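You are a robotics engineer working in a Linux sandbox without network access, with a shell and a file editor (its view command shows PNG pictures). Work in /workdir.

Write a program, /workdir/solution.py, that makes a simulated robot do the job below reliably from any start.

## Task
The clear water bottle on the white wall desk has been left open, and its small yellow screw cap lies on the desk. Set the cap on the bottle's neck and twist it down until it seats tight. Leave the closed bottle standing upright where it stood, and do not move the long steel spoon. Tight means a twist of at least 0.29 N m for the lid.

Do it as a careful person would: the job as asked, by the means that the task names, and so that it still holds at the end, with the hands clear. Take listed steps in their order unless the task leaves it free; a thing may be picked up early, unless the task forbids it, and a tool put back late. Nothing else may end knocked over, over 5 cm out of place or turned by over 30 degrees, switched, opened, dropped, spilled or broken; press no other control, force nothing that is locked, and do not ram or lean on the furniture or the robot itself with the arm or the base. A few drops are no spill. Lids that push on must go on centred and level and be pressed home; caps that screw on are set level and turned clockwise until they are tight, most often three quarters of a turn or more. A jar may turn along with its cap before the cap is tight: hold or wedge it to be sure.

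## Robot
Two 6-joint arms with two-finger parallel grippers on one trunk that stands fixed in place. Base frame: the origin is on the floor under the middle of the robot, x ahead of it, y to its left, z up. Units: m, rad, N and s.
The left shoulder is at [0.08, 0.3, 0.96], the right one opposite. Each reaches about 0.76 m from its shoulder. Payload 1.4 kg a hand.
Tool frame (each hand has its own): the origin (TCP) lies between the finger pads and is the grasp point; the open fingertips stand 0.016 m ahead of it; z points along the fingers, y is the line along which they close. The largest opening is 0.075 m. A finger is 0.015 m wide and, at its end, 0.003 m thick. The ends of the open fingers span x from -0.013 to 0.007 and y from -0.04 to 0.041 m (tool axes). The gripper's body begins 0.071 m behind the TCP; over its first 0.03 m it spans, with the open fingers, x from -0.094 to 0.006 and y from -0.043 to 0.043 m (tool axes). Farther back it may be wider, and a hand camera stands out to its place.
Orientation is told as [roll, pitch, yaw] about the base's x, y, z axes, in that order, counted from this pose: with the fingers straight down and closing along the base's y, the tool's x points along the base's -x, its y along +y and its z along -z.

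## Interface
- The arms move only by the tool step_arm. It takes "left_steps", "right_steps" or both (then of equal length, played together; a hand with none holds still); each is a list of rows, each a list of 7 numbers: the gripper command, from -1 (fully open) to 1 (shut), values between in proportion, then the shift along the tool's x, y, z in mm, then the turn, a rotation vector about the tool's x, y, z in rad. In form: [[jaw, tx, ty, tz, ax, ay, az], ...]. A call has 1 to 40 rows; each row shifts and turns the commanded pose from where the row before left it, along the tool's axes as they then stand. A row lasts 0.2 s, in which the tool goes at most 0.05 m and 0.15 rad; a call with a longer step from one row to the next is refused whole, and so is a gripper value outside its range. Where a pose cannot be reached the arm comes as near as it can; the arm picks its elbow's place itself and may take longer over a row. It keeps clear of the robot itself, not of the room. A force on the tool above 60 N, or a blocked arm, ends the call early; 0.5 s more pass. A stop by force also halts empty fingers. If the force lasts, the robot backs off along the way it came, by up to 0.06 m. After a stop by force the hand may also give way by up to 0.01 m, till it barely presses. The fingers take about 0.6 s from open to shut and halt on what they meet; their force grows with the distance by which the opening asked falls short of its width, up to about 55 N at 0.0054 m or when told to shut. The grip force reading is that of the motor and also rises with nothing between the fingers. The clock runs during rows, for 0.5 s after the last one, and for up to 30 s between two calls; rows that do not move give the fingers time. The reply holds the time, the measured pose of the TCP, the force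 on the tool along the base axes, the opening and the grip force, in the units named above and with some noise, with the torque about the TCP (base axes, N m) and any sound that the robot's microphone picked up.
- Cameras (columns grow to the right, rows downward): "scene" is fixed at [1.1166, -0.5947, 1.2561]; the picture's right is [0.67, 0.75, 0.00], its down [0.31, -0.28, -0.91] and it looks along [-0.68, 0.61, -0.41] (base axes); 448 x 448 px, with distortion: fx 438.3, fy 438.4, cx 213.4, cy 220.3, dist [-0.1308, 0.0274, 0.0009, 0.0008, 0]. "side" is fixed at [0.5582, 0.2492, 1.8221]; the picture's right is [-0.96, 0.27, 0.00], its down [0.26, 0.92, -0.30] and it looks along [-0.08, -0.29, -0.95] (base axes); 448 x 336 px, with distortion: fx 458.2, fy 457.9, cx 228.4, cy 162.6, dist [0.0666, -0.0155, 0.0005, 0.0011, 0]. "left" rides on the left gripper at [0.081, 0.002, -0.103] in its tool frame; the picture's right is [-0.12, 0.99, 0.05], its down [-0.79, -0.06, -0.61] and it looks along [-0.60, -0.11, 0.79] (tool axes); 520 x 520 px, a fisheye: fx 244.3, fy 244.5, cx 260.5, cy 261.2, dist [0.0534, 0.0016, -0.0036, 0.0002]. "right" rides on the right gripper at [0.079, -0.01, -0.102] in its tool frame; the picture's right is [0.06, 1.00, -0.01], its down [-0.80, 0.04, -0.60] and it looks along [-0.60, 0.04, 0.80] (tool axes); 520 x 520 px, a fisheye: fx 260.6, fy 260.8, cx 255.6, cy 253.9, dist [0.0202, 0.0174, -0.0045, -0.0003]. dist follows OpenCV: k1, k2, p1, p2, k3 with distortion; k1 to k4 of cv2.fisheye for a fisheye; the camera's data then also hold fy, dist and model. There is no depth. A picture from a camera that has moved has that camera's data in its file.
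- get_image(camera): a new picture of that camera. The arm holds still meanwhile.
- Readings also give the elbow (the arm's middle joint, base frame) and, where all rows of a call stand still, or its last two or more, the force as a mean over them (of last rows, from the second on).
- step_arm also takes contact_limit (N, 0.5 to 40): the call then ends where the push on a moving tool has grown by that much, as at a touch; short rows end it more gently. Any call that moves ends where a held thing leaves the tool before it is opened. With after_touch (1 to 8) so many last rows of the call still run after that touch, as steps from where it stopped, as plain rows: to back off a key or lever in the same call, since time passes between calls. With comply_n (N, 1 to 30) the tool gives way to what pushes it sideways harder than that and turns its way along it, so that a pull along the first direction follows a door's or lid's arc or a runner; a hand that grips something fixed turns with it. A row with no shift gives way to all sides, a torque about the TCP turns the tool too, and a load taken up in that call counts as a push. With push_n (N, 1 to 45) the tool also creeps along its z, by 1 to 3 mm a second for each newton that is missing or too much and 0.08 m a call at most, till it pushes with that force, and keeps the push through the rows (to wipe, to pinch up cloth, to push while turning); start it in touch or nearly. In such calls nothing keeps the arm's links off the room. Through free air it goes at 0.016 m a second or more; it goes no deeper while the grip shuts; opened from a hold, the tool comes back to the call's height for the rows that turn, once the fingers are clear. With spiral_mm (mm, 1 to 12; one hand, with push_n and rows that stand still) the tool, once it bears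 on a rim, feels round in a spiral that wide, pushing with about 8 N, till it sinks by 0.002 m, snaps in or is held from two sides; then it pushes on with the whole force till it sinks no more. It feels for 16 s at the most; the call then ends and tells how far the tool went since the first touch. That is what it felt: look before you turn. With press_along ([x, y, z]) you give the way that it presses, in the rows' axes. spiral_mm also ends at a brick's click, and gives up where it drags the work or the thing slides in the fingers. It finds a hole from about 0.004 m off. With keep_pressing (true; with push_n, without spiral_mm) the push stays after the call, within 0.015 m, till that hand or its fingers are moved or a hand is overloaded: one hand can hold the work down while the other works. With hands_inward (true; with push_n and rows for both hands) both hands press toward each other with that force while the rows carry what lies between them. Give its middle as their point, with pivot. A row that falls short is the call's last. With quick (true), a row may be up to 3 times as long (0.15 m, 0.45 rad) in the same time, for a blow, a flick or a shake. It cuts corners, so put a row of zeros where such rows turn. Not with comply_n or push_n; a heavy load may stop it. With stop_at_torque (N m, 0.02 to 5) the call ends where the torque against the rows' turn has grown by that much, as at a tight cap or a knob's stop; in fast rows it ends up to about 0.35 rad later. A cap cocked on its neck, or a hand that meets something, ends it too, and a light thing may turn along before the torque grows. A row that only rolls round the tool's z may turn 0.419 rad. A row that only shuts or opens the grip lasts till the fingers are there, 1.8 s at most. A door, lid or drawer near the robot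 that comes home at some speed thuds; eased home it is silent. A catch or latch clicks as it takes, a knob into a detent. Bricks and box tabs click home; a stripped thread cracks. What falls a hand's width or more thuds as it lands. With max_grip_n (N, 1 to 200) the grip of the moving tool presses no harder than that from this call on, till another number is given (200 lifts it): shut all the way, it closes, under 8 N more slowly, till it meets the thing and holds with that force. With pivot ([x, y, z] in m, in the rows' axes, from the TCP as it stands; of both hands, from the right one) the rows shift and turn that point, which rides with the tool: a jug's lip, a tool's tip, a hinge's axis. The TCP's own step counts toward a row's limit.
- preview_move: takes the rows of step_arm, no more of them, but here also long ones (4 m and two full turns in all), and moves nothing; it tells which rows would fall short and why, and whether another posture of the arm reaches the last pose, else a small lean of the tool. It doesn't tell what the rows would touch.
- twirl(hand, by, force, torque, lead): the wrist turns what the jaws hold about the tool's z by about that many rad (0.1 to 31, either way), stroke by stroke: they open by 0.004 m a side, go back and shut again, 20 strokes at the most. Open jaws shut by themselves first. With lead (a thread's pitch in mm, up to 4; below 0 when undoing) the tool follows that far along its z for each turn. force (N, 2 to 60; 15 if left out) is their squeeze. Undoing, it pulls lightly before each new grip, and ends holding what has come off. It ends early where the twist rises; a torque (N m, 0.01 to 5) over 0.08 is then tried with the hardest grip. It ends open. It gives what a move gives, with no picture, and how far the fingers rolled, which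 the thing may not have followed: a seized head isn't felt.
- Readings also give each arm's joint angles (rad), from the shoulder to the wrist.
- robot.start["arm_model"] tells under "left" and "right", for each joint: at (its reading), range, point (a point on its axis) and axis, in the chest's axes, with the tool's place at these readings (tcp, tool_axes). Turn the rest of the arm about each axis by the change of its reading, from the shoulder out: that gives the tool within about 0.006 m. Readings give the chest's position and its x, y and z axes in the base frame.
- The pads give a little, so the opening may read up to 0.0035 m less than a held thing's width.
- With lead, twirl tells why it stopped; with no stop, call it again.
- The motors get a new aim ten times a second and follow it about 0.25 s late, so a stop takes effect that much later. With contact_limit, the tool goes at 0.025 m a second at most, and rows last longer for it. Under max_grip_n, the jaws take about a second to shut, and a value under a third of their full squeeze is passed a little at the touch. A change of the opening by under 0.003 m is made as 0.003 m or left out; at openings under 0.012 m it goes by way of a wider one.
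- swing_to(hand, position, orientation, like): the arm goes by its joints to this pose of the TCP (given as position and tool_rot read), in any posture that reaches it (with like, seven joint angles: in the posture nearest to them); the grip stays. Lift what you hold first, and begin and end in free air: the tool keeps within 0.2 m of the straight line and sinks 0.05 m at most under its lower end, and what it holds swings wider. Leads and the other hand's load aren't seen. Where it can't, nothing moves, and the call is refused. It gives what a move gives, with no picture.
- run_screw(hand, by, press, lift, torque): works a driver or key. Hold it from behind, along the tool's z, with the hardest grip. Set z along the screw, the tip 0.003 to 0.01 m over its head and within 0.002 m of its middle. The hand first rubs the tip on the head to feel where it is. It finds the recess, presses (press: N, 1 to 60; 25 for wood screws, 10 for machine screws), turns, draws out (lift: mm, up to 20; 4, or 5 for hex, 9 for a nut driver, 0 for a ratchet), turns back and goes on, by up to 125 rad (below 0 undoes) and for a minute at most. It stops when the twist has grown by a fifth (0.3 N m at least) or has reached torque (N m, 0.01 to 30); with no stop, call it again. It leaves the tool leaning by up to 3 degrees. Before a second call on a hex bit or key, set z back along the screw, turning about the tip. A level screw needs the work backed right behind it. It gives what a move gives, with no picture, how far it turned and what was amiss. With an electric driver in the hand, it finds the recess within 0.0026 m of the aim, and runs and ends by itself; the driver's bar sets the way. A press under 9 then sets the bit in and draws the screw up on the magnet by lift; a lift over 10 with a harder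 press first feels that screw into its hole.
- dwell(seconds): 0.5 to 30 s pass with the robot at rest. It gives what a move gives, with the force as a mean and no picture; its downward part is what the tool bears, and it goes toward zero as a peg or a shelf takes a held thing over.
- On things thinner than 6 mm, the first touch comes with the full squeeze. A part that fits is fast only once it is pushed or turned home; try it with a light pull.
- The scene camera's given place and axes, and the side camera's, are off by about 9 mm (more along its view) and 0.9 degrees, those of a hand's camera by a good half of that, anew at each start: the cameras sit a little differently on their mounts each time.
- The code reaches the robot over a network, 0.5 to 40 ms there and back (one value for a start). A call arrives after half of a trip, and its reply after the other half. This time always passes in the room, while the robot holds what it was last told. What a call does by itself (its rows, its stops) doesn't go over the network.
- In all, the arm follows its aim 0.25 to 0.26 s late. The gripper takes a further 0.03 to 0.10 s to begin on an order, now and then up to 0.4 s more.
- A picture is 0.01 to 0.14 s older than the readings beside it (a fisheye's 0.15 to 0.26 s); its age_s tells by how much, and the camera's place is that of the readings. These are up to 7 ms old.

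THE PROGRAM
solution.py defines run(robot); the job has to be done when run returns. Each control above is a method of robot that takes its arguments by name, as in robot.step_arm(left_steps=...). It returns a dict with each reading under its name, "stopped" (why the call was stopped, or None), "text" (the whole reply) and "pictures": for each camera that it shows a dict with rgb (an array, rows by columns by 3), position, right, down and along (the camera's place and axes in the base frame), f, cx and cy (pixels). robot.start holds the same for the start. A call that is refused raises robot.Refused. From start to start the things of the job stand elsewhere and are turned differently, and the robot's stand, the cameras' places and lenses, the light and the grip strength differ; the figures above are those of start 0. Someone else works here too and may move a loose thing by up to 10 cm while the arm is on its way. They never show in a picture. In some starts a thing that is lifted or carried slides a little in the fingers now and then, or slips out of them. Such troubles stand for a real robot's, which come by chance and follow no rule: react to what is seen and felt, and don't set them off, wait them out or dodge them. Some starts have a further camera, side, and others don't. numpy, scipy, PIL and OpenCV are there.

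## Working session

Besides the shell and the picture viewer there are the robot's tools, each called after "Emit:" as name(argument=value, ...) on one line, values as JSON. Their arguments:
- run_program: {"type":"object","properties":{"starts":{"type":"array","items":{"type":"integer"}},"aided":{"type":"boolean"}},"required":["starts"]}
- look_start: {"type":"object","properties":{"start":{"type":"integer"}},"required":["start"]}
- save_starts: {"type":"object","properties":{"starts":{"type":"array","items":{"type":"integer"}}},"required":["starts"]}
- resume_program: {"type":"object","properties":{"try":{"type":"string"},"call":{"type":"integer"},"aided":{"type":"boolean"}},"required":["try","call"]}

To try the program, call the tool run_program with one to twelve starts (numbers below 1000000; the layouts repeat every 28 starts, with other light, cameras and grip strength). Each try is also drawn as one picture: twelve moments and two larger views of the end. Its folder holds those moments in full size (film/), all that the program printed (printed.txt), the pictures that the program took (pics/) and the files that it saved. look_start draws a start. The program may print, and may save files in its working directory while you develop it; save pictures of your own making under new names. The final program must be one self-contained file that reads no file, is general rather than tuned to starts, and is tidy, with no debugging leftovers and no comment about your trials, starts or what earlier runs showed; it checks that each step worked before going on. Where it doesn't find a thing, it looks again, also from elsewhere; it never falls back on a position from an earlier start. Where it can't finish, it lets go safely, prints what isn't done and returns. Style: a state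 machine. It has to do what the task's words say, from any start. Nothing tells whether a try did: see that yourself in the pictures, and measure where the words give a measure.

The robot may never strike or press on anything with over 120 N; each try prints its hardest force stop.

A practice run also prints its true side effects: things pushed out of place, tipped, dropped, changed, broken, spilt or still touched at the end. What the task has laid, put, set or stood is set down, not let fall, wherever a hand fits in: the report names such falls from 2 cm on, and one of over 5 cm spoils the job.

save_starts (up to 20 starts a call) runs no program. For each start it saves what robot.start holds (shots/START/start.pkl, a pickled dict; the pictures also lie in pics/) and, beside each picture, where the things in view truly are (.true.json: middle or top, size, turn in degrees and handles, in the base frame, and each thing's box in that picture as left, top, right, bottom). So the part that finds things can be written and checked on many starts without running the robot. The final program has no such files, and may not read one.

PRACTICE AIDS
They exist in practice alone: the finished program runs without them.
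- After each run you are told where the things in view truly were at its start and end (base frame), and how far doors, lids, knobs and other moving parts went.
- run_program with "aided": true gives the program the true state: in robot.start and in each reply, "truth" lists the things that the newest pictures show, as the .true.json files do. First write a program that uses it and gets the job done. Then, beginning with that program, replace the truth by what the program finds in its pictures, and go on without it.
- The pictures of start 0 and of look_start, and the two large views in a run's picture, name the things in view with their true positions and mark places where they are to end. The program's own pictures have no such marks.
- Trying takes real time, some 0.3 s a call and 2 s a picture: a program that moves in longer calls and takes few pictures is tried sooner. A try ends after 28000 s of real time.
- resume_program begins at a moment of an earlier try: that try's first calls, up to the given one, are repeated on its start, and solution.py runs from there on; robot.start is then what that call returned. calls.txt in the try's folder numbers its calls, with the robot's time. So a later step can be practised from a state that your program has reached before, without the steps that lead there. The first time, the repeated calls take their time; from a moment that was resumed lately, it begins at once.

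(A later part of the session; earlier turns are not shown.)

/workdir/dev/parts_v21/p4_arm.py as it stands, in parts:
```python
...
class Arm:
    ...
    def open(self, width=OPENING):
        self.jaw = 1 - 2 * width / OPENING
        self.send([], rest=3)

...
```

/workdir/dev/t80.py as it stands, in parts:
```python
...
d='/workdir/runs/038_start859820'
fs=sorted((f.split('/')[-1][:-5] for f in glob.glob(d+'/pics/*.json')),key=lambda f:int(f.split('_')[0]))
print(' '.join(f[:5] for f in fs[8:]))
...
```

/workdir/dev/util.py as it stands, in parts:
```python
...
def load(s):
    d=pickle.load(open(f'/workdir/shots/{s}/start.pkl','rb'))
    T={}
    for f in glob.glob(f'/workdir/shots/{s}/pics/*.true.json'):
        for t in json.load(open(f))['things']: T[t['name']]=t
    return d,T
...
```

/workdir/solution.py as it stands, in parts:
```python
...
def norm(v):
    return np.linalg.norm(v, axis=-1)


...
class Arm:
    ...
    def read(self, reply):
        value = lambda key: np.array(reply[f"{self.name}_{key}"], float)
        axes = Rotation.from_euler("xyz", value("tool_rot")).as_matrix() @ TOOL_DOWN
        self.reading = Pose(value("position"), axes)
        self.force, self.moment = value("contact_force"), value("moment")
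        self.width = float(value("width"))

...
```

View /workdir/runs/041_start249432/film.png

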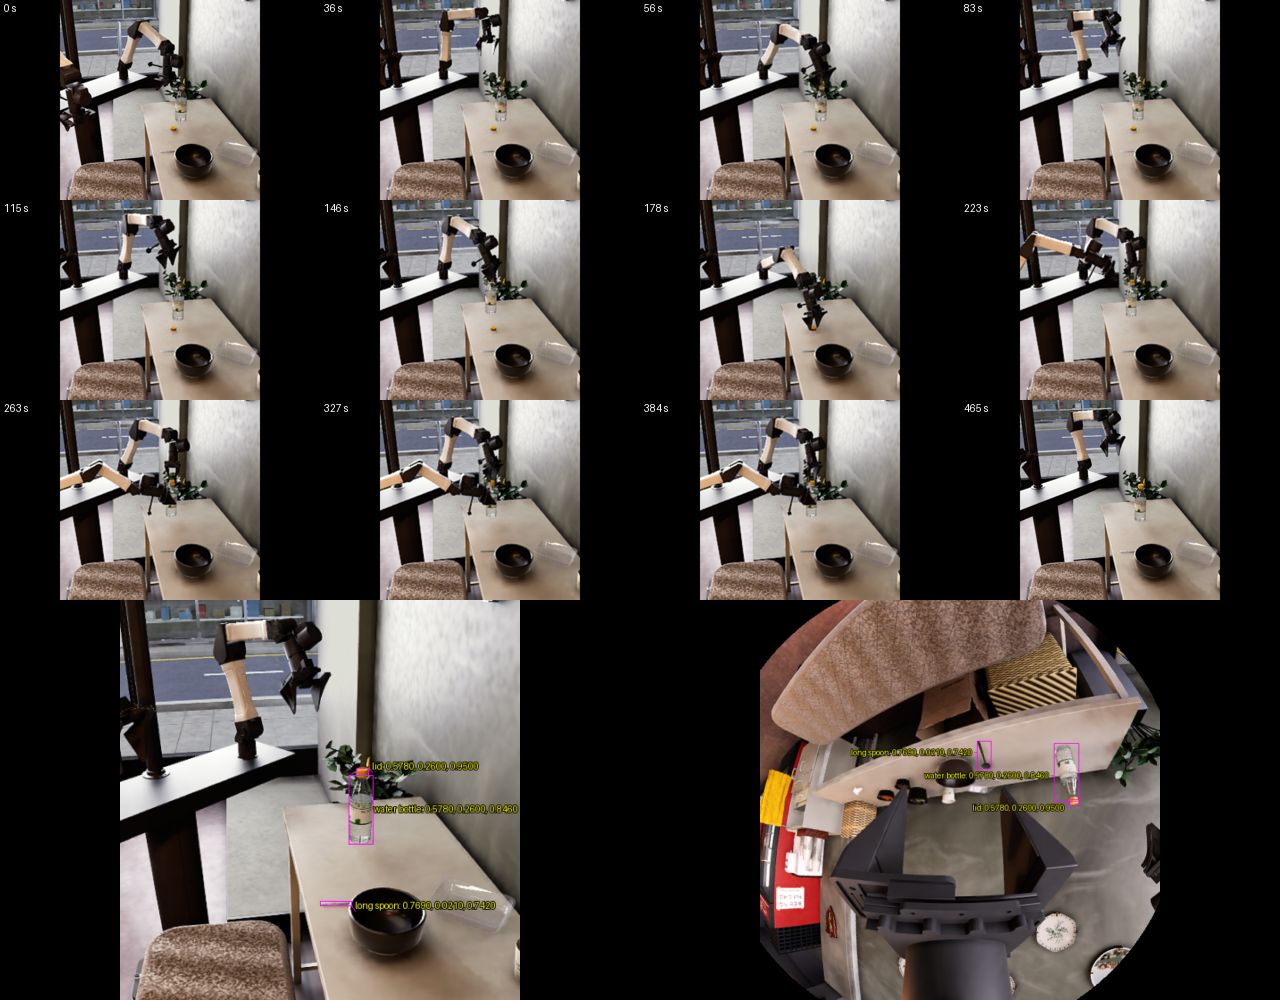

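Emit:
run_program(starts=[938057,316300,622963,320729,609271,992291,597869,835131,560296,927142,684343,142148])

```text
start 938057: the program ran to its end; ended at 410 s after 300 calls; force stops 0; side effects: none; picture: runs/042_start938057/film.png
truly, at the start (base frame, m): water bottle middle [0.715, 0.107, 0.839], turned 70.0 degrees; long spoon middle [0.762, -0.136, 0.734], turned 28.0 degrees; lid middle [0.64, 0.021, 0.739], turned -52.0 degrees
truly, at the end (base frame, m): water bottle middle [0.714, 0.104, 0.839], turned 66.0 degrees; long spoon middle [0.762, -0.136, 0.734], turned 28.0 degrees; lid middle [0.714, 0.104, 0.942], turned -7.0 degrees
truly, parts that move: cardboard box left flap turns from -90 (shut) to 60 (open) degrees: 11.4 at the start, 11.4 to 11.4 on the way, 11.4 at the end; hamper lid turns from 0 (shut) to 60 (open) degrees: -0 at the start, -0 to -0 on the way, -0 at the end
Done: the cap was turned by 273 degrees, until the twist read 0.68 N m, and the bottle stands where it stood.

start 316300: the program ran to its end; ended at 370 s after 285 calls; force stops 0; side effects: none; picture: runs/042_start316300/film.png
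truly, at the start (base frame, m): water bottle middle [0.49, 0.156, 0.839], turned 65.0 degrees; long spoon middle [0.783, -0.051, 0.735], turned 35.0 degrees; lid middle [0.643, 0.091, 0.739], turned -45.0 degrees
truly, at the end (base frame, m): water bottle middle [0.488, 0.158, 0.839], turned 63.0 degrees; long spoon middle [0.783, -0.051, 0.735], turned 35.0 degrees; lid middle [0.488, 0.158, 0.943], turned -23.0 degrees
truly, parts that move: cardboard box left flap turns from -90 (shut) to 60 (open) degrees: 39.9 at the start, 39.9 to 39.9 on the way, 39.9 at the end; hamper lid turns from 0 (shut) to 60 (open) degrees: -0 at the start, -0 to -0 on the way, -0 at the end
Done: the cap was turned by 277 degrees, until the twist read 0.84 N m, and the bottle stands where it stood.

start 622963: the program ran to its end; ended at 403 s after 305 calls; force stops 0; side effects: none; picture: runs/042_start622963/film.png
truly, at the start (base frame, m): water bottle middle [0.509, 0.021, 0.844], turned 135.0 degrees; long spoon middle [0.711, -0.161, 0.739], turned 28.0 degrees; lid middle [0.589, -0.003, 0.744], turned -52.0 degrees; earthenware pot middle [0.817, -0.3, 0.775], turned -64.0 degrees
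truly, at the end (base frame, m): water bottle middle [0.506, 0.024, 0.844], turned 133.0 degrees; long spoon middle [0.711, -0.161, 0.739], turned 28.0 degrees; lid middle [0.506, 0.024, 0.947], turned 12.0 degrees
truly, parts that move: cardboard box left flap turns from -90 (shut) to 60 (open) degrees: 29.6 at the start, 29.6 to 29.6 on the way, 29.6 at the end; hamper lid turns from 0 (shut) to 60 (open) degrees: -0 at the start, -0 to -0 on the way, -0 at the end
Done: the cap was turned by 277 degrees, until the twist read 0.72 N m, and the bottle stands where it stood.

start 320729: the program ran to its end; ended at 305 s after 252 calls; force stops 0; side effects: none; picture: runs/042_start320729/film.png
truly, at the start (base frame, m): water bottle middle [0.478, 0.3, 0.849], turned -83.0 degrees; long spoon middle [0.71, -0.03, 0.745], turned 40.0 degrees; lid middle [0.559, 0.1, 0.749], turned -40.0 degrees
truly, at the end (base frame, m): water bottle middle [0.483, 0.298, 0.849], turned -84.0 degrees; long spoon middle [0.71, -0.03, 0.745], turned 40.0 degrees; lid middle [0.483, 0.298, 0.953], turned 37.0 degrees
truly, parts that move: hamper lid turns from 0 (shut) to 60 (open) degrees: -0 at the start, -0 to -0 on the way, -0 at the end; cardboard box left flap turns from -90 (shut) to 60 (open) degrees: 59.6 at the start, 59.6 to 59.6 on the way, 59.6 at the end
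Done: the cap was turned by 277 degrees, until the twist read 0.70 N m, and the bottle stands where it stood.

start 609271: the program ran to its end; ended at 401 s after 307 calls; force stops 0; side effects: none; picture: runs/042_start609271/film.png
truly, at the start (base frame, m): water bottle middle [0.509, 0.021, 0.844], turned 135.0 degrees; long spoon middle [0.711, -0.161, 0.739], turned 28.0 degrees; lid middle [0.589, -0.003, 0.744], turned -52.0 degrees; earthenware pot middle [0.817, -0.3, 0.775], turned -64.0 degrees
truly, at the end (base frame, m): water bottle middle [0.509, 0.024, 0.844], turned 134.0 degrees; long spoon middle [0.711, -0.161, 0.739], turned 28.0 degrees; lid middle [0.509, 0.024, 0.947], turned 15.0 degrees
truly, parts that move: cardboard box left flap turns from -90 (shut) to 60 (open) degrees: 29.6 at the start, 29.6 to 29.6 on the way, 29.6 at the end; hamper lid turns from 0 (shut) to 60 (open) degrees: -0 at the start, -0 to -0 on the way, -0 at the end
Done: the cap was turned by 276 degrees, until the twist read 0.77 N m, and the bottle stands where it stood.

start 992291: the program ran to its end; ended at 354 s after 269 calls; force stops 0; side effects: none; picture: runs/042_start992291/film.png
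truly, at the start (base frame, m): water bottle middle [0.456, 0.11, 0.853], turned -51.0 degrees; long spoon middle [0.69, -0.082, 0.749], turned 36.0 degrees; lid middle [0.548, 0.058, 0.753], turned -44.0 degrees
truly, at the end (base frame, m): water bottle middle [0.455, 0.114, 0.853], turned -51.0 degrees; long spoon middle [0.69, -0.082, 0.749], turned 36.0 degrees; lid middle [0.455, 0.114, 0.957], turned 0.0 degrees
truly, parts that move: cardboard box left flap turns from -90 (shut) to 60 (open) degrees: 51.6 at the start, 51.6 to 51.6 on the way, 51.6 at the end; hamper lid turns from 0 (shut) to 60 (open) degrees: -0 at the start, -0 to -0 on the way, -0 at the end
Done: the cap was turned by 274 degrees, until the twist read 0.65 N m, and the bottle stands where it stood.

start 597869: the program ran to its end; ended at 371 s after 268 calls; force stops 0; side effects: none; picture: runs/042_start597869/film.png
truly, at the start (base frame, m): water bottle middle [0.607, 0.134, 0.84], turned -72.0 degrees; long spoon middle [0.686, -0.064, 0.735], turned 36.0 degrees; lid middle [0.544, 0.076, 0.74], turned -44.0 degrees
truly, at the end (base frame, m): water bottle middle [0.606, 0.137, 0.84], turned -65.0 degrees; long spoon middle [0.686, -0.064, 0.735], turned 36.0 degrees; lid middle [0.606, 0.137, 0.943], turned 2.0 degrees
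truly, parts that move: cardboard box left flap turns from -90 (shut) to 60 (open) degrees: 47.6 at the start, 47.6 to 47.6 on the way, 47.6 at the end; hamper lid turns from 0 (shut) to 60 (open) degrees: -0 at the start, -0 to -0 on the way, -0 at the end
Done: the cap was turned by 274 degrees, until the twist read 0.78 N m, and the bottle stands where it stood.

start 835131: the program ran to its end; ended at 279 s after 217 calls; force stops 0; side effects: none; picture: runs/042_start835131/film.png
truly, at the start (base frame, m): water bottle middle [0.553, 0.21, 0.84], turned -153.0 degrees; long spoon middle [0.742, -0.057, 0.735], turned 34.0 degrees; lid middle [0.603, 0.087, 0.74], turned -46.0 degrees
truly, at the end (base frame, m): water bottle middle [0.553, 0.209, 0.84], turned -153.0 degrees; long spoon middle [0.742, -0.057, 0.735], turned 34.0 degrees; lid middle [0.553, 0.209, 0.943], turned -24.0 degrees
truly, parts that move: cardboard box left flap turns from -90 (shut) to 60 (open) degrees: 33.6 at the start, 33.6 to 33.6 on the way, 33.6 at the end; hamper lid turns from 0 (shut) to 60 (open) degrees: -0 at the start, -0 to -0 on the way, -0 at the end
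Done: the cap was turned by 274 degrees, until the twist read 0.68 N m, and the bottle stands where it stood.

start 560296: the program ran to its end; ended at 370 s after 284 calls; force stops 0; side effects: none; picture: runs/042_start560296/film.png
truly, at the start (base frame, m): water bottle middle [0.546, 0.188, 0.855], turned 7.0 degrees; long spoon middle [0.74, -0.06, 0.751], turned 34.0 degrees; lid middle [0.601, 0.084, 0.755], turned -46.0 degrees
truly, at the end (base frame, m): water bottle middle [0.548, 0.192, 0.855], turned 1.0 degrees; long spoon middle [0.74, -0.06, 0.751], turned 34.0 degrees; lid middle [0.548, 0.192, 0.959], turned 24.0 degrees
truly, parts that move: cardboard box left flap turns from -90 (shut) to 60 (open) degrees: 50.9 at the start, 50.9 to 50.9 on the way, 50.9 at the end; hamper lid turns from 0 (shut) to 60 (open) degrees: -0 at the start, -0 to -0 on the way, -0 at the end
Done: the cap was turned by 275 degrees, until the twist read 0.68 N m, and the bottle stands where it stood.

start 927142: the program ran to its end; ended at 391 s after 298 calls; force stops 0; side effects: none; picture: runs/042_start927142/film.png
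truly, at the start (base frame, m): water bottle middle [0.519, 0.048, 0.842], turned -4.0 degrees; long spoon middle [0.747, -0.066, 0.738], turned 34.0 degrees; lid middle [0.609, 0.079, 0.742], turned -46.0 degrees
truly, at the end (base frame, m): water bottle middle [0.518, 0.056, 0.842], turned -5.0 degrees; long spoon middle [0.747, -0.066, 0.738], turned 34.0 degrees; lid middle [0.518, 0.056, 0.946], turned -8.0 degrees
truly, parts that move: cardboard box left flap turns from -90 (shut) to 60 (open) degrees: 20.9 at the start, 20.9 to 20.9 on the way, 20.9 at the end; hamper lid turns from 0 (shut) to 60 (open) degrees: -0 at the start, -0 to -0 on the way, -0 at the end
Done: the cap was turned by 273 degrees, until the twist read 0.85 N m, and the bottle stands where it stood.

start 684343: the program ran to its end; ended at 447 s after 324 calls; force stops 0; side effects: none; picture: runs/042_start684343/film.png
truly, at the start (base frame, m): water bottle middle [0.733, 0.126, 0.847], turned 29.0 degrees; long spoon middle [0.796, -0.081, 0.743], turned 33.0 degrees; lid middle [0.662, 0.067, 0.747], turned -47.0 degrees
truly, at the end (base frame, m): water bottle middle [0.729, 0.132, 0.847], turned 28.0 degrees; long spoon middle [0.796, -0.081, 0.743], turned 33.0 degrees; lid middle [0.729, 0.132, 0.951], turned -17.0 degrees
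truly, parts that move: cardboard box left flap turns from -90 (shut) to 60 (open) degrees: 58.8 at the start, 58.8 to 58.8 on the way, 58.8 at the end; hamper lid turns from 0 (shut) to 60 (open) degrees: -0 at the start, -0 to -0 on the way, -0 at the end
Done: the cap was turned by 271 degrees, until the twist read 0.68 N m, and the bottle stands where it stood.

start 142148: the program ran to its end; ended at 359 s after 270 calls; force stops 0; side effects: none; picture: runs/042_start142148/film.png
truly, at the start (base frame, m): water bottle middle [0.568, 0.261, 0.853], turned 100.0 degrees; long spoon middle [0.736, -0.099, 0.748], turned 32.0 degrees; lid middle [0.604, 0.051, 0.753], turned -48.0 degrees
truly, at the end (base frame, m): water bottle middle [0.569, 0.258, 0.853], turned 95.0 degrees; long spoon middle [0.736, -0.099, 0.748], turned 32.0 degrees; lid middle [0.569, 0.258, 0.956], turned 21.0 degrees
truly, parts that move: cardboard box left flap turns from -90 (shut) to 60 (open) degrees: 28.7 at the start, 28.7 to 28.7 on the way, 28.7 at the end; hamper lid turns from 0 (shut) to 60 (open) degrees: -0 at the start, -0 to -0 on the way, -0 at the end
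Done: the cap was turned by 277 degrees, until the twist read 0.77 N m, and the bottle stands where it stood.
```

```bash
cd /workdir; python3 - <<'E'
import glob,json,numpy as np,cv2
for d in ('041_start807060','042_start560296'):
    P=[json.load(open(f)) for f in sorted(glob.glob(f'runs/{d}/pics/*left.json'))]
    p=min(P,key=lambda p:p['position'][2]); r=p['right']
    print(d,'lowest left-camera picture at',np.round(p['position'],3),'heading of its right axis',round(np.degrees(np.arctan2(r[1],r[0]))))
ims=[]
for d in sorted(glob.glob('runs/04[12]_*')):
    im=cv2.resize(cv2.imread(sorted(glob.glob(d+'/film/*.png'))[-1]),(300,300),interpolation=cv2.INTER_AREA)
    cv2.putText(im,d.split('start')[1],(4,292),0,0.55,(0,255,255),2); ims.append(im)
cv2.imwrite('/tmp/ends21.png',np.vstack([np.hstack(ims[i:i+6]) for i in range(0,24,6)]))
E
```

```text
041_start807060 lowest left-camera picture at [0.478 0.025 0.8  ] heading of its right axis 113
042_start560296 lowest left-camera picture at [0.49  0.129 0.829] heading of its right axis 60
```

View /tmp/ends21.png

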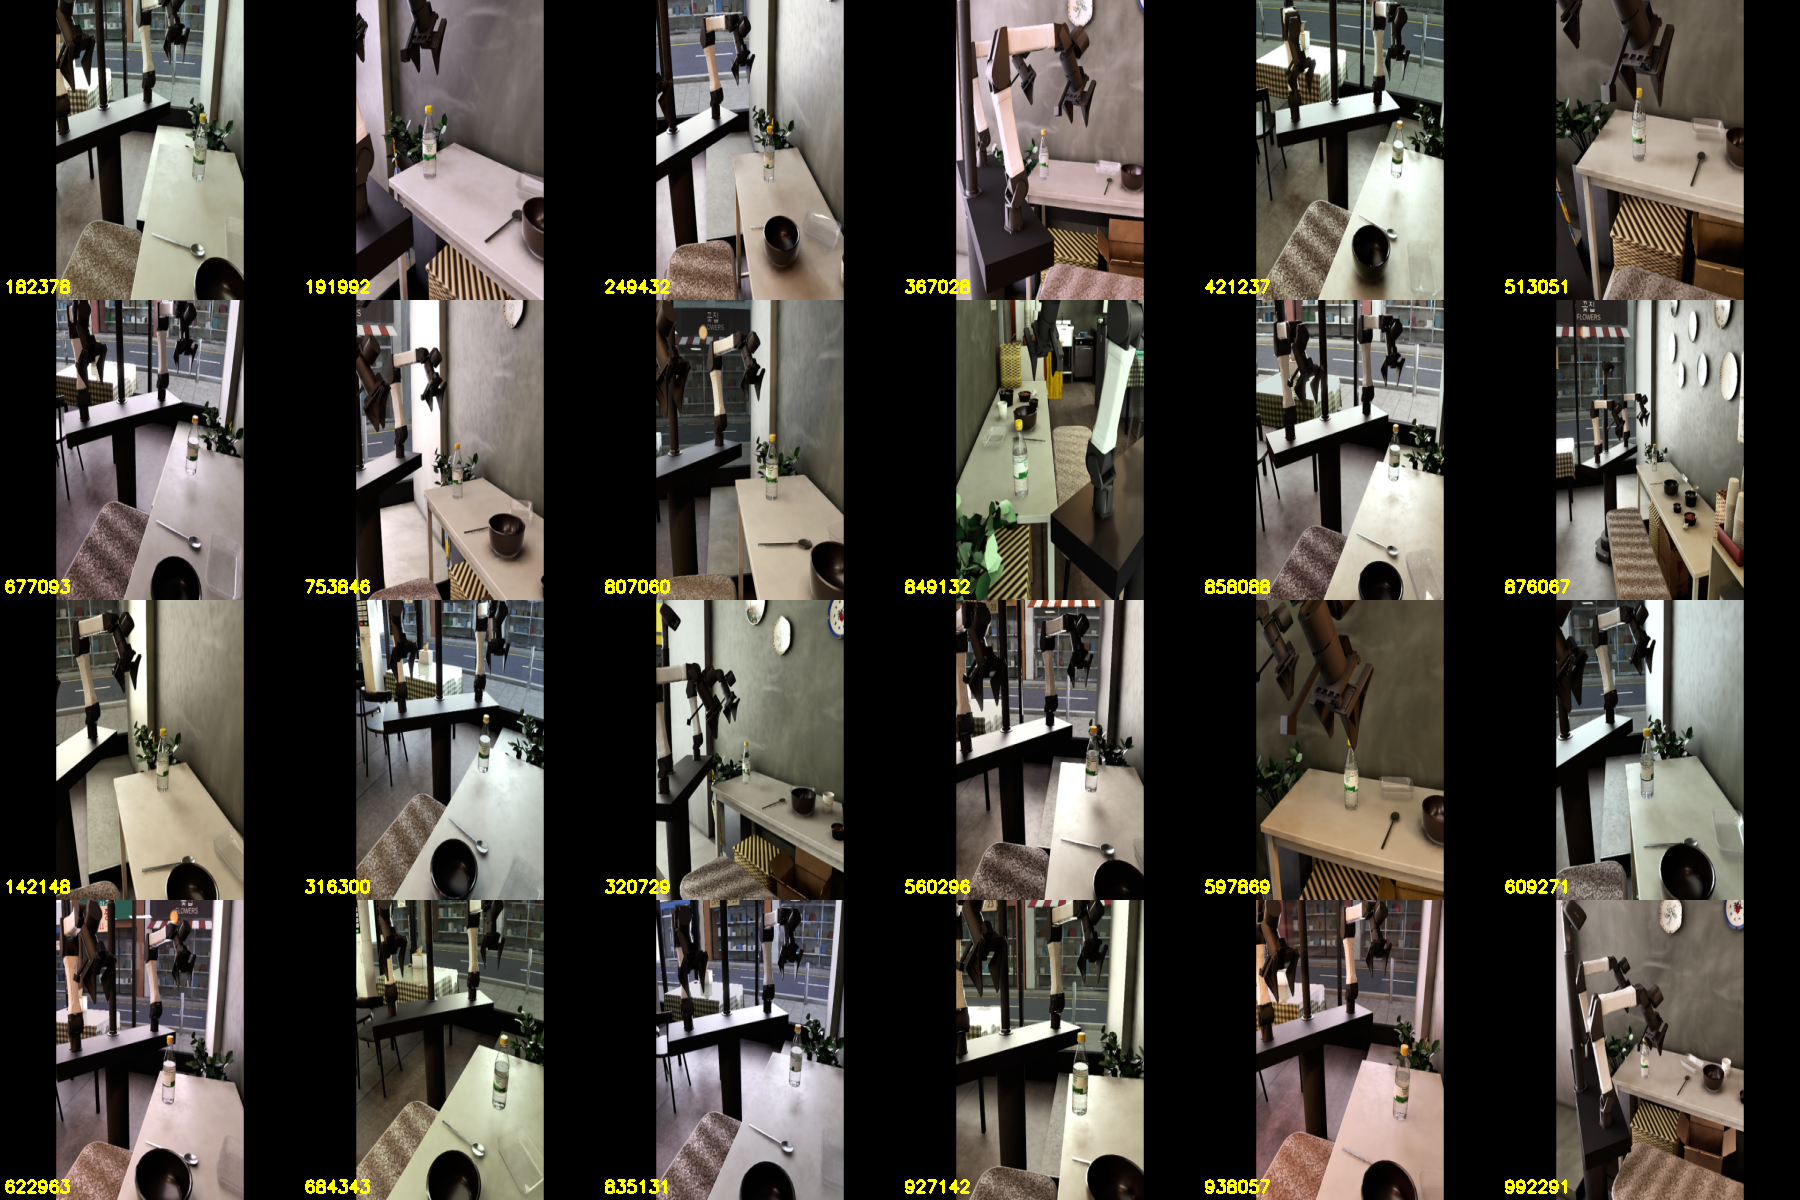

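Emit:
run_program(starts=[560345,190555,228386,153901,986483,424670,324021,908458,614470,520302,882138,747735])

```text
start 560345: the program ran to its end; ended at 441 s after 309 calls; force stops 0; side effects: none; picture: runs/043_start560345/film.png
truly, at the start (base frame, m): water bottle middle [0.65, 0.102, 0.842], turned 87.0 degrees; long spoon middle [0.699, -0.117, 0.737], turned 30.0 degrees; lid middle [0.572, 0.037, 0.742], turned -50.0 degrees; earthenware pot middle [0.816, -0.197, 0.773], turned 1.0 degrees
truly, at the end (base frame, m): water bottle middle [0.659, 0.103, 0.842], turned 85.0 degrees; long spoon middle [0.699, -0.117, 0.737], turned 30.0 degrees; lid middle [0.659, 0.103, 0.945], turned -16.0 degrees
truly, parts that move: cardboard box left flap turns from -90 (shut) to 60 (open) degrees: 50.8 at the start, 50.8 to 50.8 on the way, 50.8 at the end; hamper lid turns from 0 (shut) to 60 (open) degrees: -0 at the start, -0 to -0 on the way, -0 at the end
Done: the cap was turned by 271 degrees, until the twist read 0.73 N m, and the bottle stands where it stood.

start 190555: the program ran to its end; ended at 385 s after 305 calls; force stops 0; side effects: none; picture: runs/043_start190555/film.png
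truly, at the start (base frame, m): water bottle middle [0.492, 0.118, 0.84], turned -147.0 degrees; long spoon middle [0.683, -0.155, 0.735], turned 29.0 degrees; lid middle [0.558, 0.001, 0.74], turned -51.0 degrees
truly, at the end (base frame, m): water bottle middle [0.488, 0.12, 0.84], turned -146.0 degrees; long spoon middle [0.683, -0.155, 0.735], turned 29.0 degrees; lid middle [0.488, 0.12, 0.943], turned 28.0 degrees
truly, parts that move: cardboard box left flap turns from -90 (shut) to 60 (open) degrees: 40.5 at the start, 40.5 to 40.5 on the way, 40.5 at the end; hamper lid turns from 0 (shut) to 60 (open) degrees: -0 at the start, -0 to -0 on the way, -0 at the end
Done: the cap was turned by 276 degrees, until the twist read 0.71 N m, and the bottle stands where it stood.

start 228386: the program ran to its end; ended at 355 s after 275 calls; force stops 0; side effects: none; picture: runs/043_start228386/film.png
truly, at the start (base frame, m): water bottle middle [0.503, 0.151, 0.847], turned -139.0 degrees; long spoon middle [0.737, -0.094, 0.742], turned 33.0 degrees; lid middle [0.603, 0.053, 0.747], turned -47.0 degrees
truly, at the end (base frame, m): water bottle middle [0.502, 0.154, 0.847], turned -141.0 degrees; long spoon middle [0.737, -0.094, 0.742], turned 33.0 degrees; lid middle [0.502, 0.154, 0.95], turned 15.0 degrees
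truly, parts that move: cardboard box left flap turns from -90 (shut) to 60 (open) degrees: 26 at the start, 26 to 26 on the way, 26 at the end; hamper lid turns from 0 (shut) to 60 (open) degrees: -0 at the start, -0 to -0 on the way, -0 at the end
Done: the cap was turned by 273 degrees, until the twist read 0.68 N m, and the bottle stands where it stood.

start 153901: the program ran to its end; ended at 372 s after 274 calls; force stops 0; side effects: none; picture: runs/043_start153901/film.png
truly, at the start (base frame, m): water bottle middle [0.607, 0.134, 0.84], turned -72.0 degrees; long spoon middle [0.686, -0.064, 0.735], turned 36.0 degrees; lid middle [0.544, 0.076, 0.74], turned -44.0 degrees
truly, at the end (base frame, m): water bottle middle [0.599, 0.138, 0.84], turned -70.0 degrees; long spoon middle [0.686, -0.064, 0.735], turned 36.0 degrees; lid middle [0.599, 0.138, 0.943], turned 2.0 degrees
truly, parts that move: cardboard box left flap turns from -90 (shut) to 60 (open) degrees: 47.6 at the start, 47.6 to 47.6 on the way, 47.6 at the end; hamper lid turns from 0 (shut) to 60 (open) degrees: -0 at the start, -0 to -0 on the way, -0 at the end
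Done: the cap was turned by 276 degrees, until the twist read 0.89 N m, and the bottle stands where it stood.

start 986483: the program ran to its end; ended at 374 s after 288 calls; force stops 0; side effects: none; picture: runs/043_start986483/film.png
truly, at the start (base frame, m): water bottle middle [0.492, 0.118, 0.84], turned -147.0 degrees; long spoon middle [0.683, -0.155, 0.735], turned 29.0 degrees; lid middle [0.558, 0.001, 0.74], turned -51.0 degrees
truly, at the end (base frame, m): water bottle middle [0.497, 0.121, 0.84], turned -147.0 degrees; long spoon middle [0.683, -0.155, 0.735], turned 29.0 degrees; lid middle [0.497, 0.121, 0.943], turned 28.0 degrees
truly, parts that move: cardboard box left flap turns from -90 (shut) to 60 (open) degrees: 40.5 at the start, 40.5 to 40.5 on the way, 40.5 at the end; hamper lid turns from 0 (shut) to 60 (open) degrees: -0 at the start, -0 to -0 on the way, -0 at the end
Done: the cap was turned by 271 degrees, until the twist read 0.73 N m, and the bottle stands where it stood.

start 424670: the program ran to its end; ended at 333 s after 260 calls; force stops 0; side effects: none; picture: runs/043_start424670/film.png
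truly, at the start (base frame, m): water bottle middle [0.525, 0.261, 0.843], turned 29.0 degrees; long spoon middle [0.736, 0.015, 0.739], turned 42.0 degrees; lid middle [0.581, 0.14, 0.743], turned -38.0 degrees
truly, at the end (base frame, m): water bottle middle [0.52, 0.258, 0.843], turned 27.0 degrees; long spoon middle [0.736, 0.015, 0.739], turned 42.0 degrees; lid middle [0.52, 0.258, 0.947], turned -17.0 degrees
truly, parts that move: cardboard box left flap turns from -90 (shut) to 60 (open) degrees: 26.8 at the start, 26.8 to 26.8 on the way, 26.8 at the end; hamper lid turns from 0 (shut) to 60 (open) degrees: -0 at the start, -0 to -0 on the way, -0 at the end
Done: the cap was turned by 279 degrees, until the twist read 0.77 N m, and the bottle stands where it stood.

start 324021: the program ran to its end; ended at 413 s after 293 calls; force stops 0; side effects: none; picture: runs/043_start324021/film.png
truly, at the start (base frame, m): water bottle middle [0.505, 0.233, 0.851], turned 64.0 degrees; long spoon middle [0.733, 0.01, 0.747], turned 40.0 degrees; lid middle [0.581, 0.14, 0.751], turned -40.0 degrees
truly, at the end (base frame, m): water bottle middle [0.506, 0.234, 0.851], turned 64.0 degrees; long spoon middle [0.733, 0.01, 0.747], turned 40.0 degrees; lid middle [0.506, 0.234, 0.955], turned 33.0 degrees
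truly, parts that move: cardboard box left flap turns from -90 (shut) to 60 (open) degrees: 25.3 at the start, 25.3 to 25.3 on the way, 25.3 at the end; hamper lid turns from 0 (shut) to 60 (open) degrees: -0 at the start, -0 to -0 on the way, -0 at the end
Trouble: the left arm was stopped: stopped in row 7 (left hand): the held thing left the tool; the commanded pose is now the measured one
Done: the cap was turned by 268 degrees, until the twist read 0.76 N m, and the bottle stands where it stood.

start 908458: the program ran to its end; ended at 397 s after 302 calls; force stops 0; side effects: none; picture: runs/043_start908458/film.png
truly, at the start (base frame, m): water bottle middle [0.611, 0.216, 0.85], turned -24.0 degrees; long spoon middle [0.719, 0.011, 0.746], turned 42.0 degrees; lid middle [0.563, 0.136, 0.75], turned -38.0 degrees
truly, at the end (base frame, m): water bottle middle [0.61, 0.218, 0.85], turned -24.0 degrees; long spoon middle [0.719, 0.011, 0.746], turned 42.0 degrees; lid middle [0.61, 0.218, 0.954], turned -3.0 degrees
truly, parts that move: cardboard box left flap turns from -90 (shut) to 60 (open) degrees: 45.6 at the start, 45.6 to 45.6 on the way, 45.6 at the end; hamper lid turns from 0 (shut) to 60 (open) degrees: -0 at the start, -0 to -0 on the way, -0 at the end
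Done: the cap was turned by 273 degrees, until the twist read 0.77 N m, and the bottle stands where it stood.

start 614470: the program ran to its end; ended at 400 s after 303 calls; force stops 0; side effects: none; picture: runs/043_start614470/film.png
truly, at the start (base frame, m): water bottle middle [0.643, 0.192, 0.843], turned 120.0 degrees; long spoon middle [0.791, -0.087, 0.739], turned 32.0 degrees; lid middle [0.659, 0.063, 0.743], turned -48.0 degrees
truly, at the end (base frame, m): water bottle middle [0.65, 0.193, 0.843], turned 119.0 degrees; long spoon middle [0.791, -0.087, 0.739], turned 32.0 degrees; lid middle [0.65, 0.193, 0.947], turned 23.0 degrees
truly, parts that move: cardboard box left flap turns from -90 (shut) to 60 (open) degrees: 42.1 at the start, 42.1 to 42.1 on the way, 42.1 at the end; hamper lid turns from 0 (shut) to 60 (open) degrees: -0 at the start, -0 to -0 on the way, -0 at the end
Done: the cap was turned by 267 degrees, until the twist read 0.67 N m, and the bottle stands where it stood.

start 520302: the program ran to its end; ended at 380 s after 287 calls; force stops 0; side effects: none; picture: runs/043_start520302/film.png
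truly, at the start (base frame, m): water bottle middle [0.519, 0.048, 0.842], turned -4.0 degrees; long spoon middle [0.747, -0.066, 0.738], turned 34.0 degrees; lid middle [0.609, 0.079, 0.742], turned -46.0 degrees
truly, at the end (base frame, m): water bottle middle [0.522, 0.051, 0.842], turned -4.0 degrees; long spoon middle [0.747, -0.066, 0.738], turned 34.0 degrees; lid middle [0.522, 0.051, 0.946], turned -9.0 degrees
truly, parts that move: cardboard box left flap turns from -90 (shut) to 60 (open) degrees: 20.9 at the start, 20.9 to 20.9 on the way, 20.9 at the end; hamper lid turns from 0 (shut) to 60 (open) degrees: -0 at the start, -0 to -0 on the way, -0 at the end
Done: the cap was turned by 269 degrees, until the twist read 0.67 N m, and the bottle stands where it stood.

start 882138: the program ran to its end; ended at 379 s after 283 calls; force stops 0; side effects: none; picture: runs/043_start882138/film.png
truly, at the start (base frame, m): water bottle middle [0.611, 0.216, 0.85], turned -24.0 degrees; long spoon middle [0.719, 0.011, 0.746], turned 42.0 degrees; lid middle [0.563, 0.136, 0.75], turned -38.0 degrees
truly, at the end (base frame, m): water bottle middle [0.613, 0.219, 0.85], turned -24.0 degrees; long spoon middle [0.719, 0.011, 0.746], turned 42.0 degrees; lid middle [0.613, 0.219, 0.954], turned -3.0 degrees
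truly, parts that move: cardboard box left flap turns from -90 (shut) to 60 (open) degrees: 45.6 at the start, 45.6 to 45.6 on the way, 45.6 at the end; hamper lid turns from 0 (shut) to 60 (open) degrees: -0 at the start, -0 to -0 on the way, -0 at the end
Done: the cap was turned by 272 degrees, until the twist read 0.81 N m, and the bottle stands where it stood.

start 747735: the program ran to its end; ended at 426 s after 306 calls; force stops 0; side effects: none; picture: runs/043_start747735/film.png
truly, at the start (base frame, m): water bottle middle [0.733, 0.126, 0.847], turned 29.0 degrees; long spoon middle [0.796, -0.081, 0.743], turned 33.0 degrees; lid middle [0.662, 0.067, 0.747], turned -47.0 degrees
truly, at the end (base frame, m): water bottle middle [0.739, 0.127, 0.847], turned 30.0 degrees; long spoon middle [0.796, -0.081, 0.743], turned 33.0 degrees; lid middle [0.739, 0.127, 0.951], turned -18.0 degrees
truly, parts that move: cardboard box left flap turns from -90 (shut) to 60 (open) degrees: 58.8 at the start, 58.8 to 58.8 on the way, 58.8 at the end; hamper lid turns from 0 (shut) to 60 (open) degrees: -0 at the start, -0 to -0 on the way, -0 at the end
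Done: the cap was turned by 270 degrees, until the twist read 0.81 N m, and the bottle stands where it stood.
```

```bash
cd /workdir; cmp solution.py dev/final_v21.py && cmp solution.py runs/043_start747735/solution.py && echo same; grep -n -i "start [0-9]\|run [0-9]\|trial\|debug\|truth\|#D\|TODO\|pickle\|imwrite" solution.py; grep -n "print(\|^import\|^from" solution.py; sed -n 1,22p solution.py; python3 - <<'E'
import glob,json,numpy as np,cv2,os,ast,re
src=open('solution.py').read(); t=ast.parse(src)
names=[n.name for n in ast.walk(t) if isinstance(n,(ast.FunctionDef,ast.ClassDef))]+[x.id for n in t.body if isinstance(n,ast.Assign) for tg in n.targets for x in ast.walk(tg) if isinstance(x,ast.Name)]
print('unused:',[n for n in names if len(re.findall(r'\b'+n+r'\b',src))<2])
out={}
for d in sorted(glob.glob('runs/04[123]_*')):
    F=sorted(glob.glob(d+'/pics/*.json')); N=[(int(os.path.basename(f)[:3]),os.path.basename(f)[4:-5]) for f in F]
    P=[json.load(open(f)) for f in F]
    # gauges: near/far pairs while the far camera stands still
    from collections import Counter
    key=lambda i:(N[i][1],*np.round(np.array(P[i]['position'])/0.004).astype(int))
    best=max(range(len(F)),key=lambda i:sum(N[j][1]==N[i][1] and N[j-1][1]!=N[j][1] and np.linalg.norm(np.subtract(P[j]['position'],P[i]['position']))<0.002 for j in range(5,len(F))))
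    G=[j-1 for j in range(5,len(F)) if N[j][1]==N[best][1] and N[j-1][1]!=N[j][1] and np.linalg.norm(np.subtract(P[j]['position'],P[best]['position']))<0.002][1:]
    near=N[G[0]][1]; p0=P[N.index((0,near))]; A=lambda p:np.array([p['right'],p['down'],p['along']]).T
    loc=A(p0).T@np.array([0.075,0,-0.115])
    z=np.array([(P[g]['position']+A(P[g])@loc)[2] for g in G]); z=1000*(z-z[-1])
    out[d[5:]]=z.round().astype(int).tolist()
for k,v in out.items(): print(k.replace('_start',':'),*v)
ims=[]
for d in sorted(glob.glob('runs/043_*')):
    im=cv2.resize(cv2.imread(sorted(glob.glob(d+'/film/*.png'))[-1])[:,:],(480,300),interpolation=cv2.INTER_AREA)[:,90:390].copy()
    cv2.putText(im,d.split('start')[1],(4,292),0,0.55,(0,255,255),2); ims.append(im)
for f in sorted(glob.glob('runs/043_start324021/film/*.png')):
    im=cv2.resize(cv2.imread(f),(480,300),interpolation=cv2.INTER_AREA)[:,90:390].copy(); cv2.putText(im,'324021 '+f.split('_')[-1][:-4],(4,292),0,0.55,(0,255,255),2); ims.append(im)
cv2.imwrite('/tmp/ends43.png',np.vstack([np.hstack(ims[i:i+6]) for i in range(0,24,6)]))
E
```

```text
same
11:from typing import NamedTuple
13:import cv2
14:import numpy as np
15:from scipy import ndimage
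16:from scipy.spatial.transform import Rotation
1466:        print("Trouble:", trouble)
1478:            print("Not done:", "; ".join(undone))
1480:            print(f"Done: the cap was turned by {np.degrees(self.turned):.0f} degrees, until the twist read "
"""Screws the yellow cap onto the water bottle.

The hands' cameras find bottle and cap. If the bottle stands where the hands
cannot both work on it, it is first shifted a little. The near hand picks the
cap up and sets it on the neck, while the far one watches from the side. Then
the far hand holds the bottle and the near one turns the cap, stroke by stroke,
until the twist rises. A shifted bottle is put back where it stood.

The state machine is the class Job at the end. Units: m, rad, N.
"""
from typing import NamedTuple

import cv2
import numpy as np
from scipy import ndimage
from scipy.spatial.transform import Rotation


# ---------------------------------------------------------------- geometry

X, Y, Z = np.eye(3)
UP = Z
unused: ['run', 'ELBOW']
041:182378 19 19 10 6 10 6 10 10 12 11 0
041:191992 25 25 9 0
041:249432 23 23 11 11 7 11 15 12 0
041:367028 24 24 10 0
041:421237 22 22 10 6 12 0
041:513051 24 24 13 12 12 12 12 12 12 0
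041:677093 19 19 9 4 10 9 4 8 0
041:753846 25 25 11 0
041:807060 21 21 10 0
041:849132 23 23 11 0
041:858088 18 18 14 0
041:876067 21 21 11 9 0
042:142148 25 25 10 0
042:316300 17 17 12 10 10 11 0
042:320729 23 23 11 11 7 11 12 6 11 13 13 0
042:560296 22 22 10 13 10 0
042:597869 21 21 8 0
042:609271 21 21 12 10 0
042:622963 22 22 8 12 10 0
042:684343 24 24 10 0
042:835131 21 21 12 0
042:927142 22 22 13 0
042:938057 20 20 12 0
042:992291 25 25 13 0
043:153901 25 25 13 0
043:190555 26 26 9 6 10 13 6 10 11 10 0
043:228386 23 23 13 13 13 0
043:324021 24 24 11 0
043:424670 24 24 9 9 9 11 0
043:520302 22 22 12 0
043:560345 25 25 11 0
043:614470 20 20 10 9 11 5 11 5 9 0
043:747735 22 22 12 0
043:882138 22 22 9 0
043:908458 22 22 11 11 11 11 0
043:986483 24 24 13 12 13 0
```

View /tmp/ends43.png

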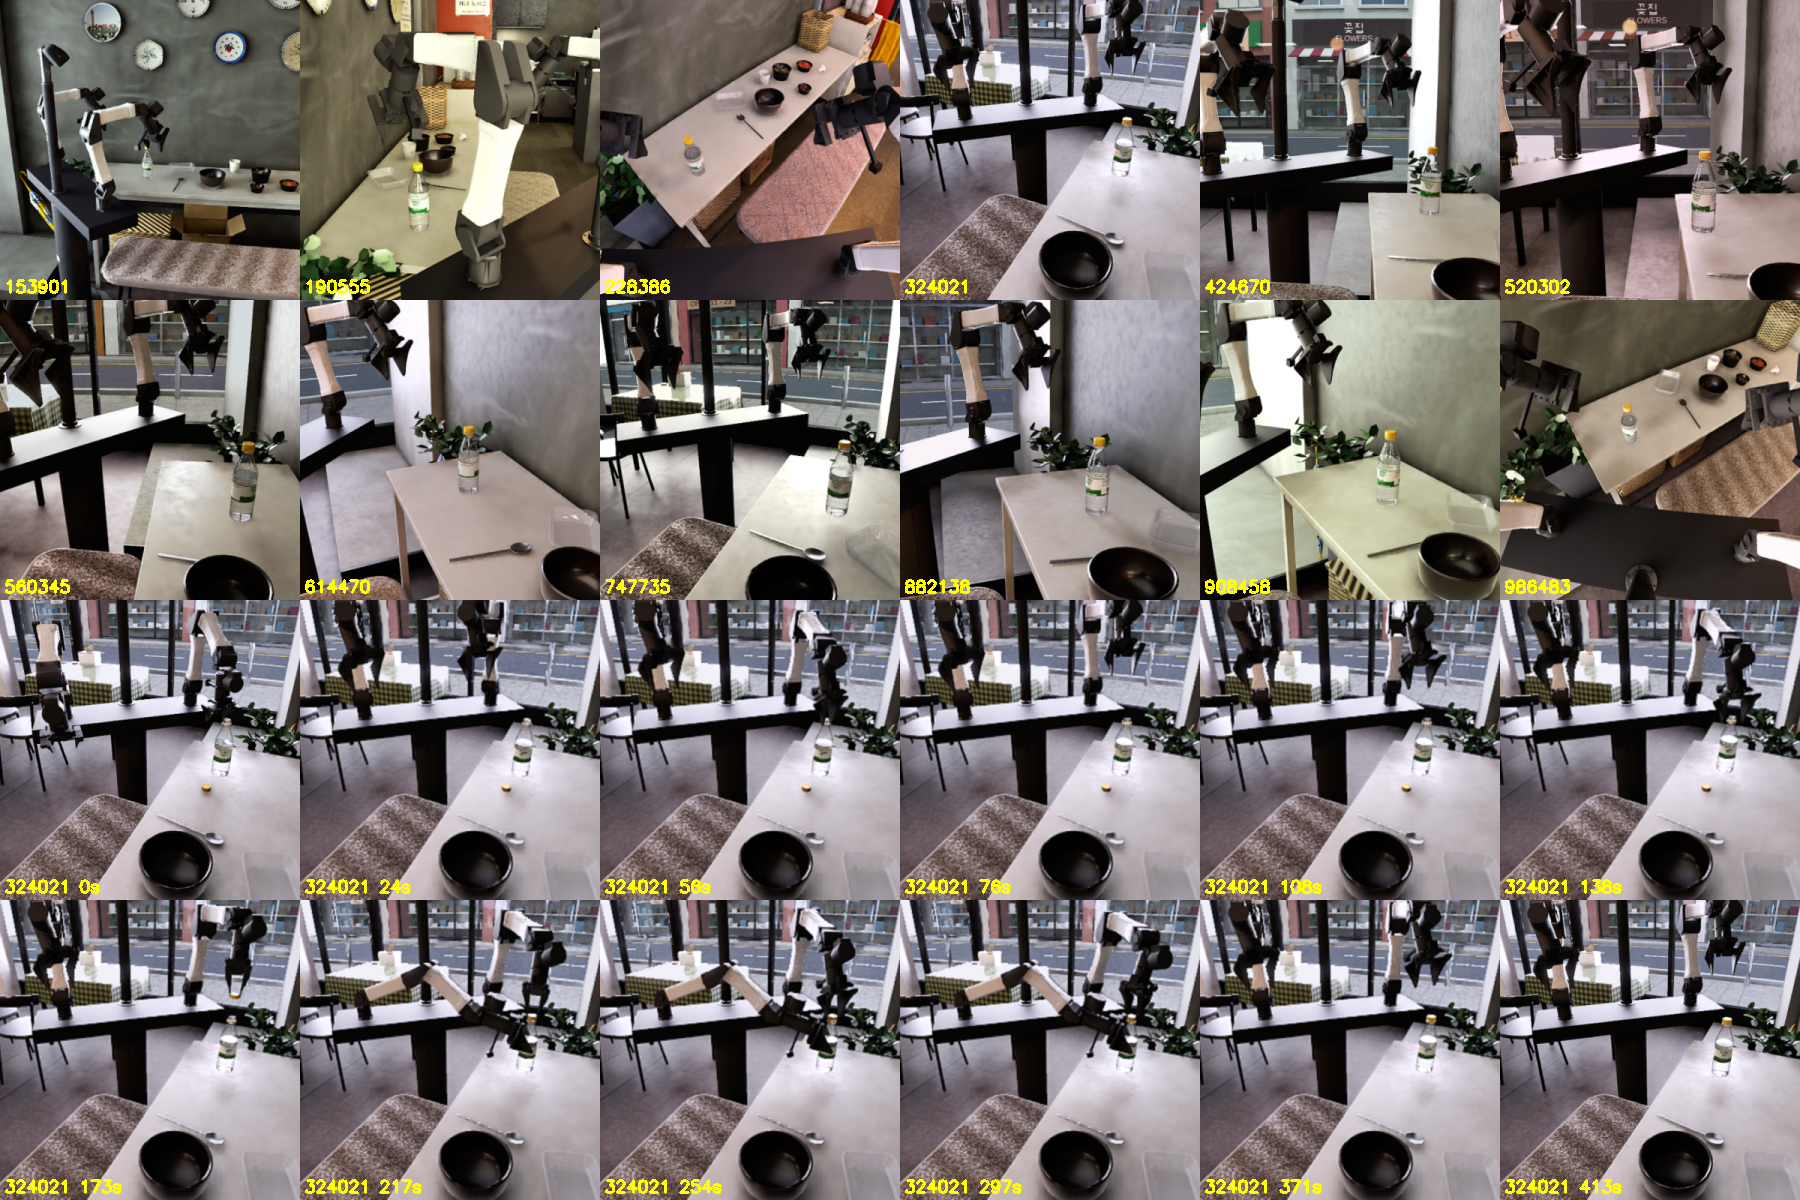

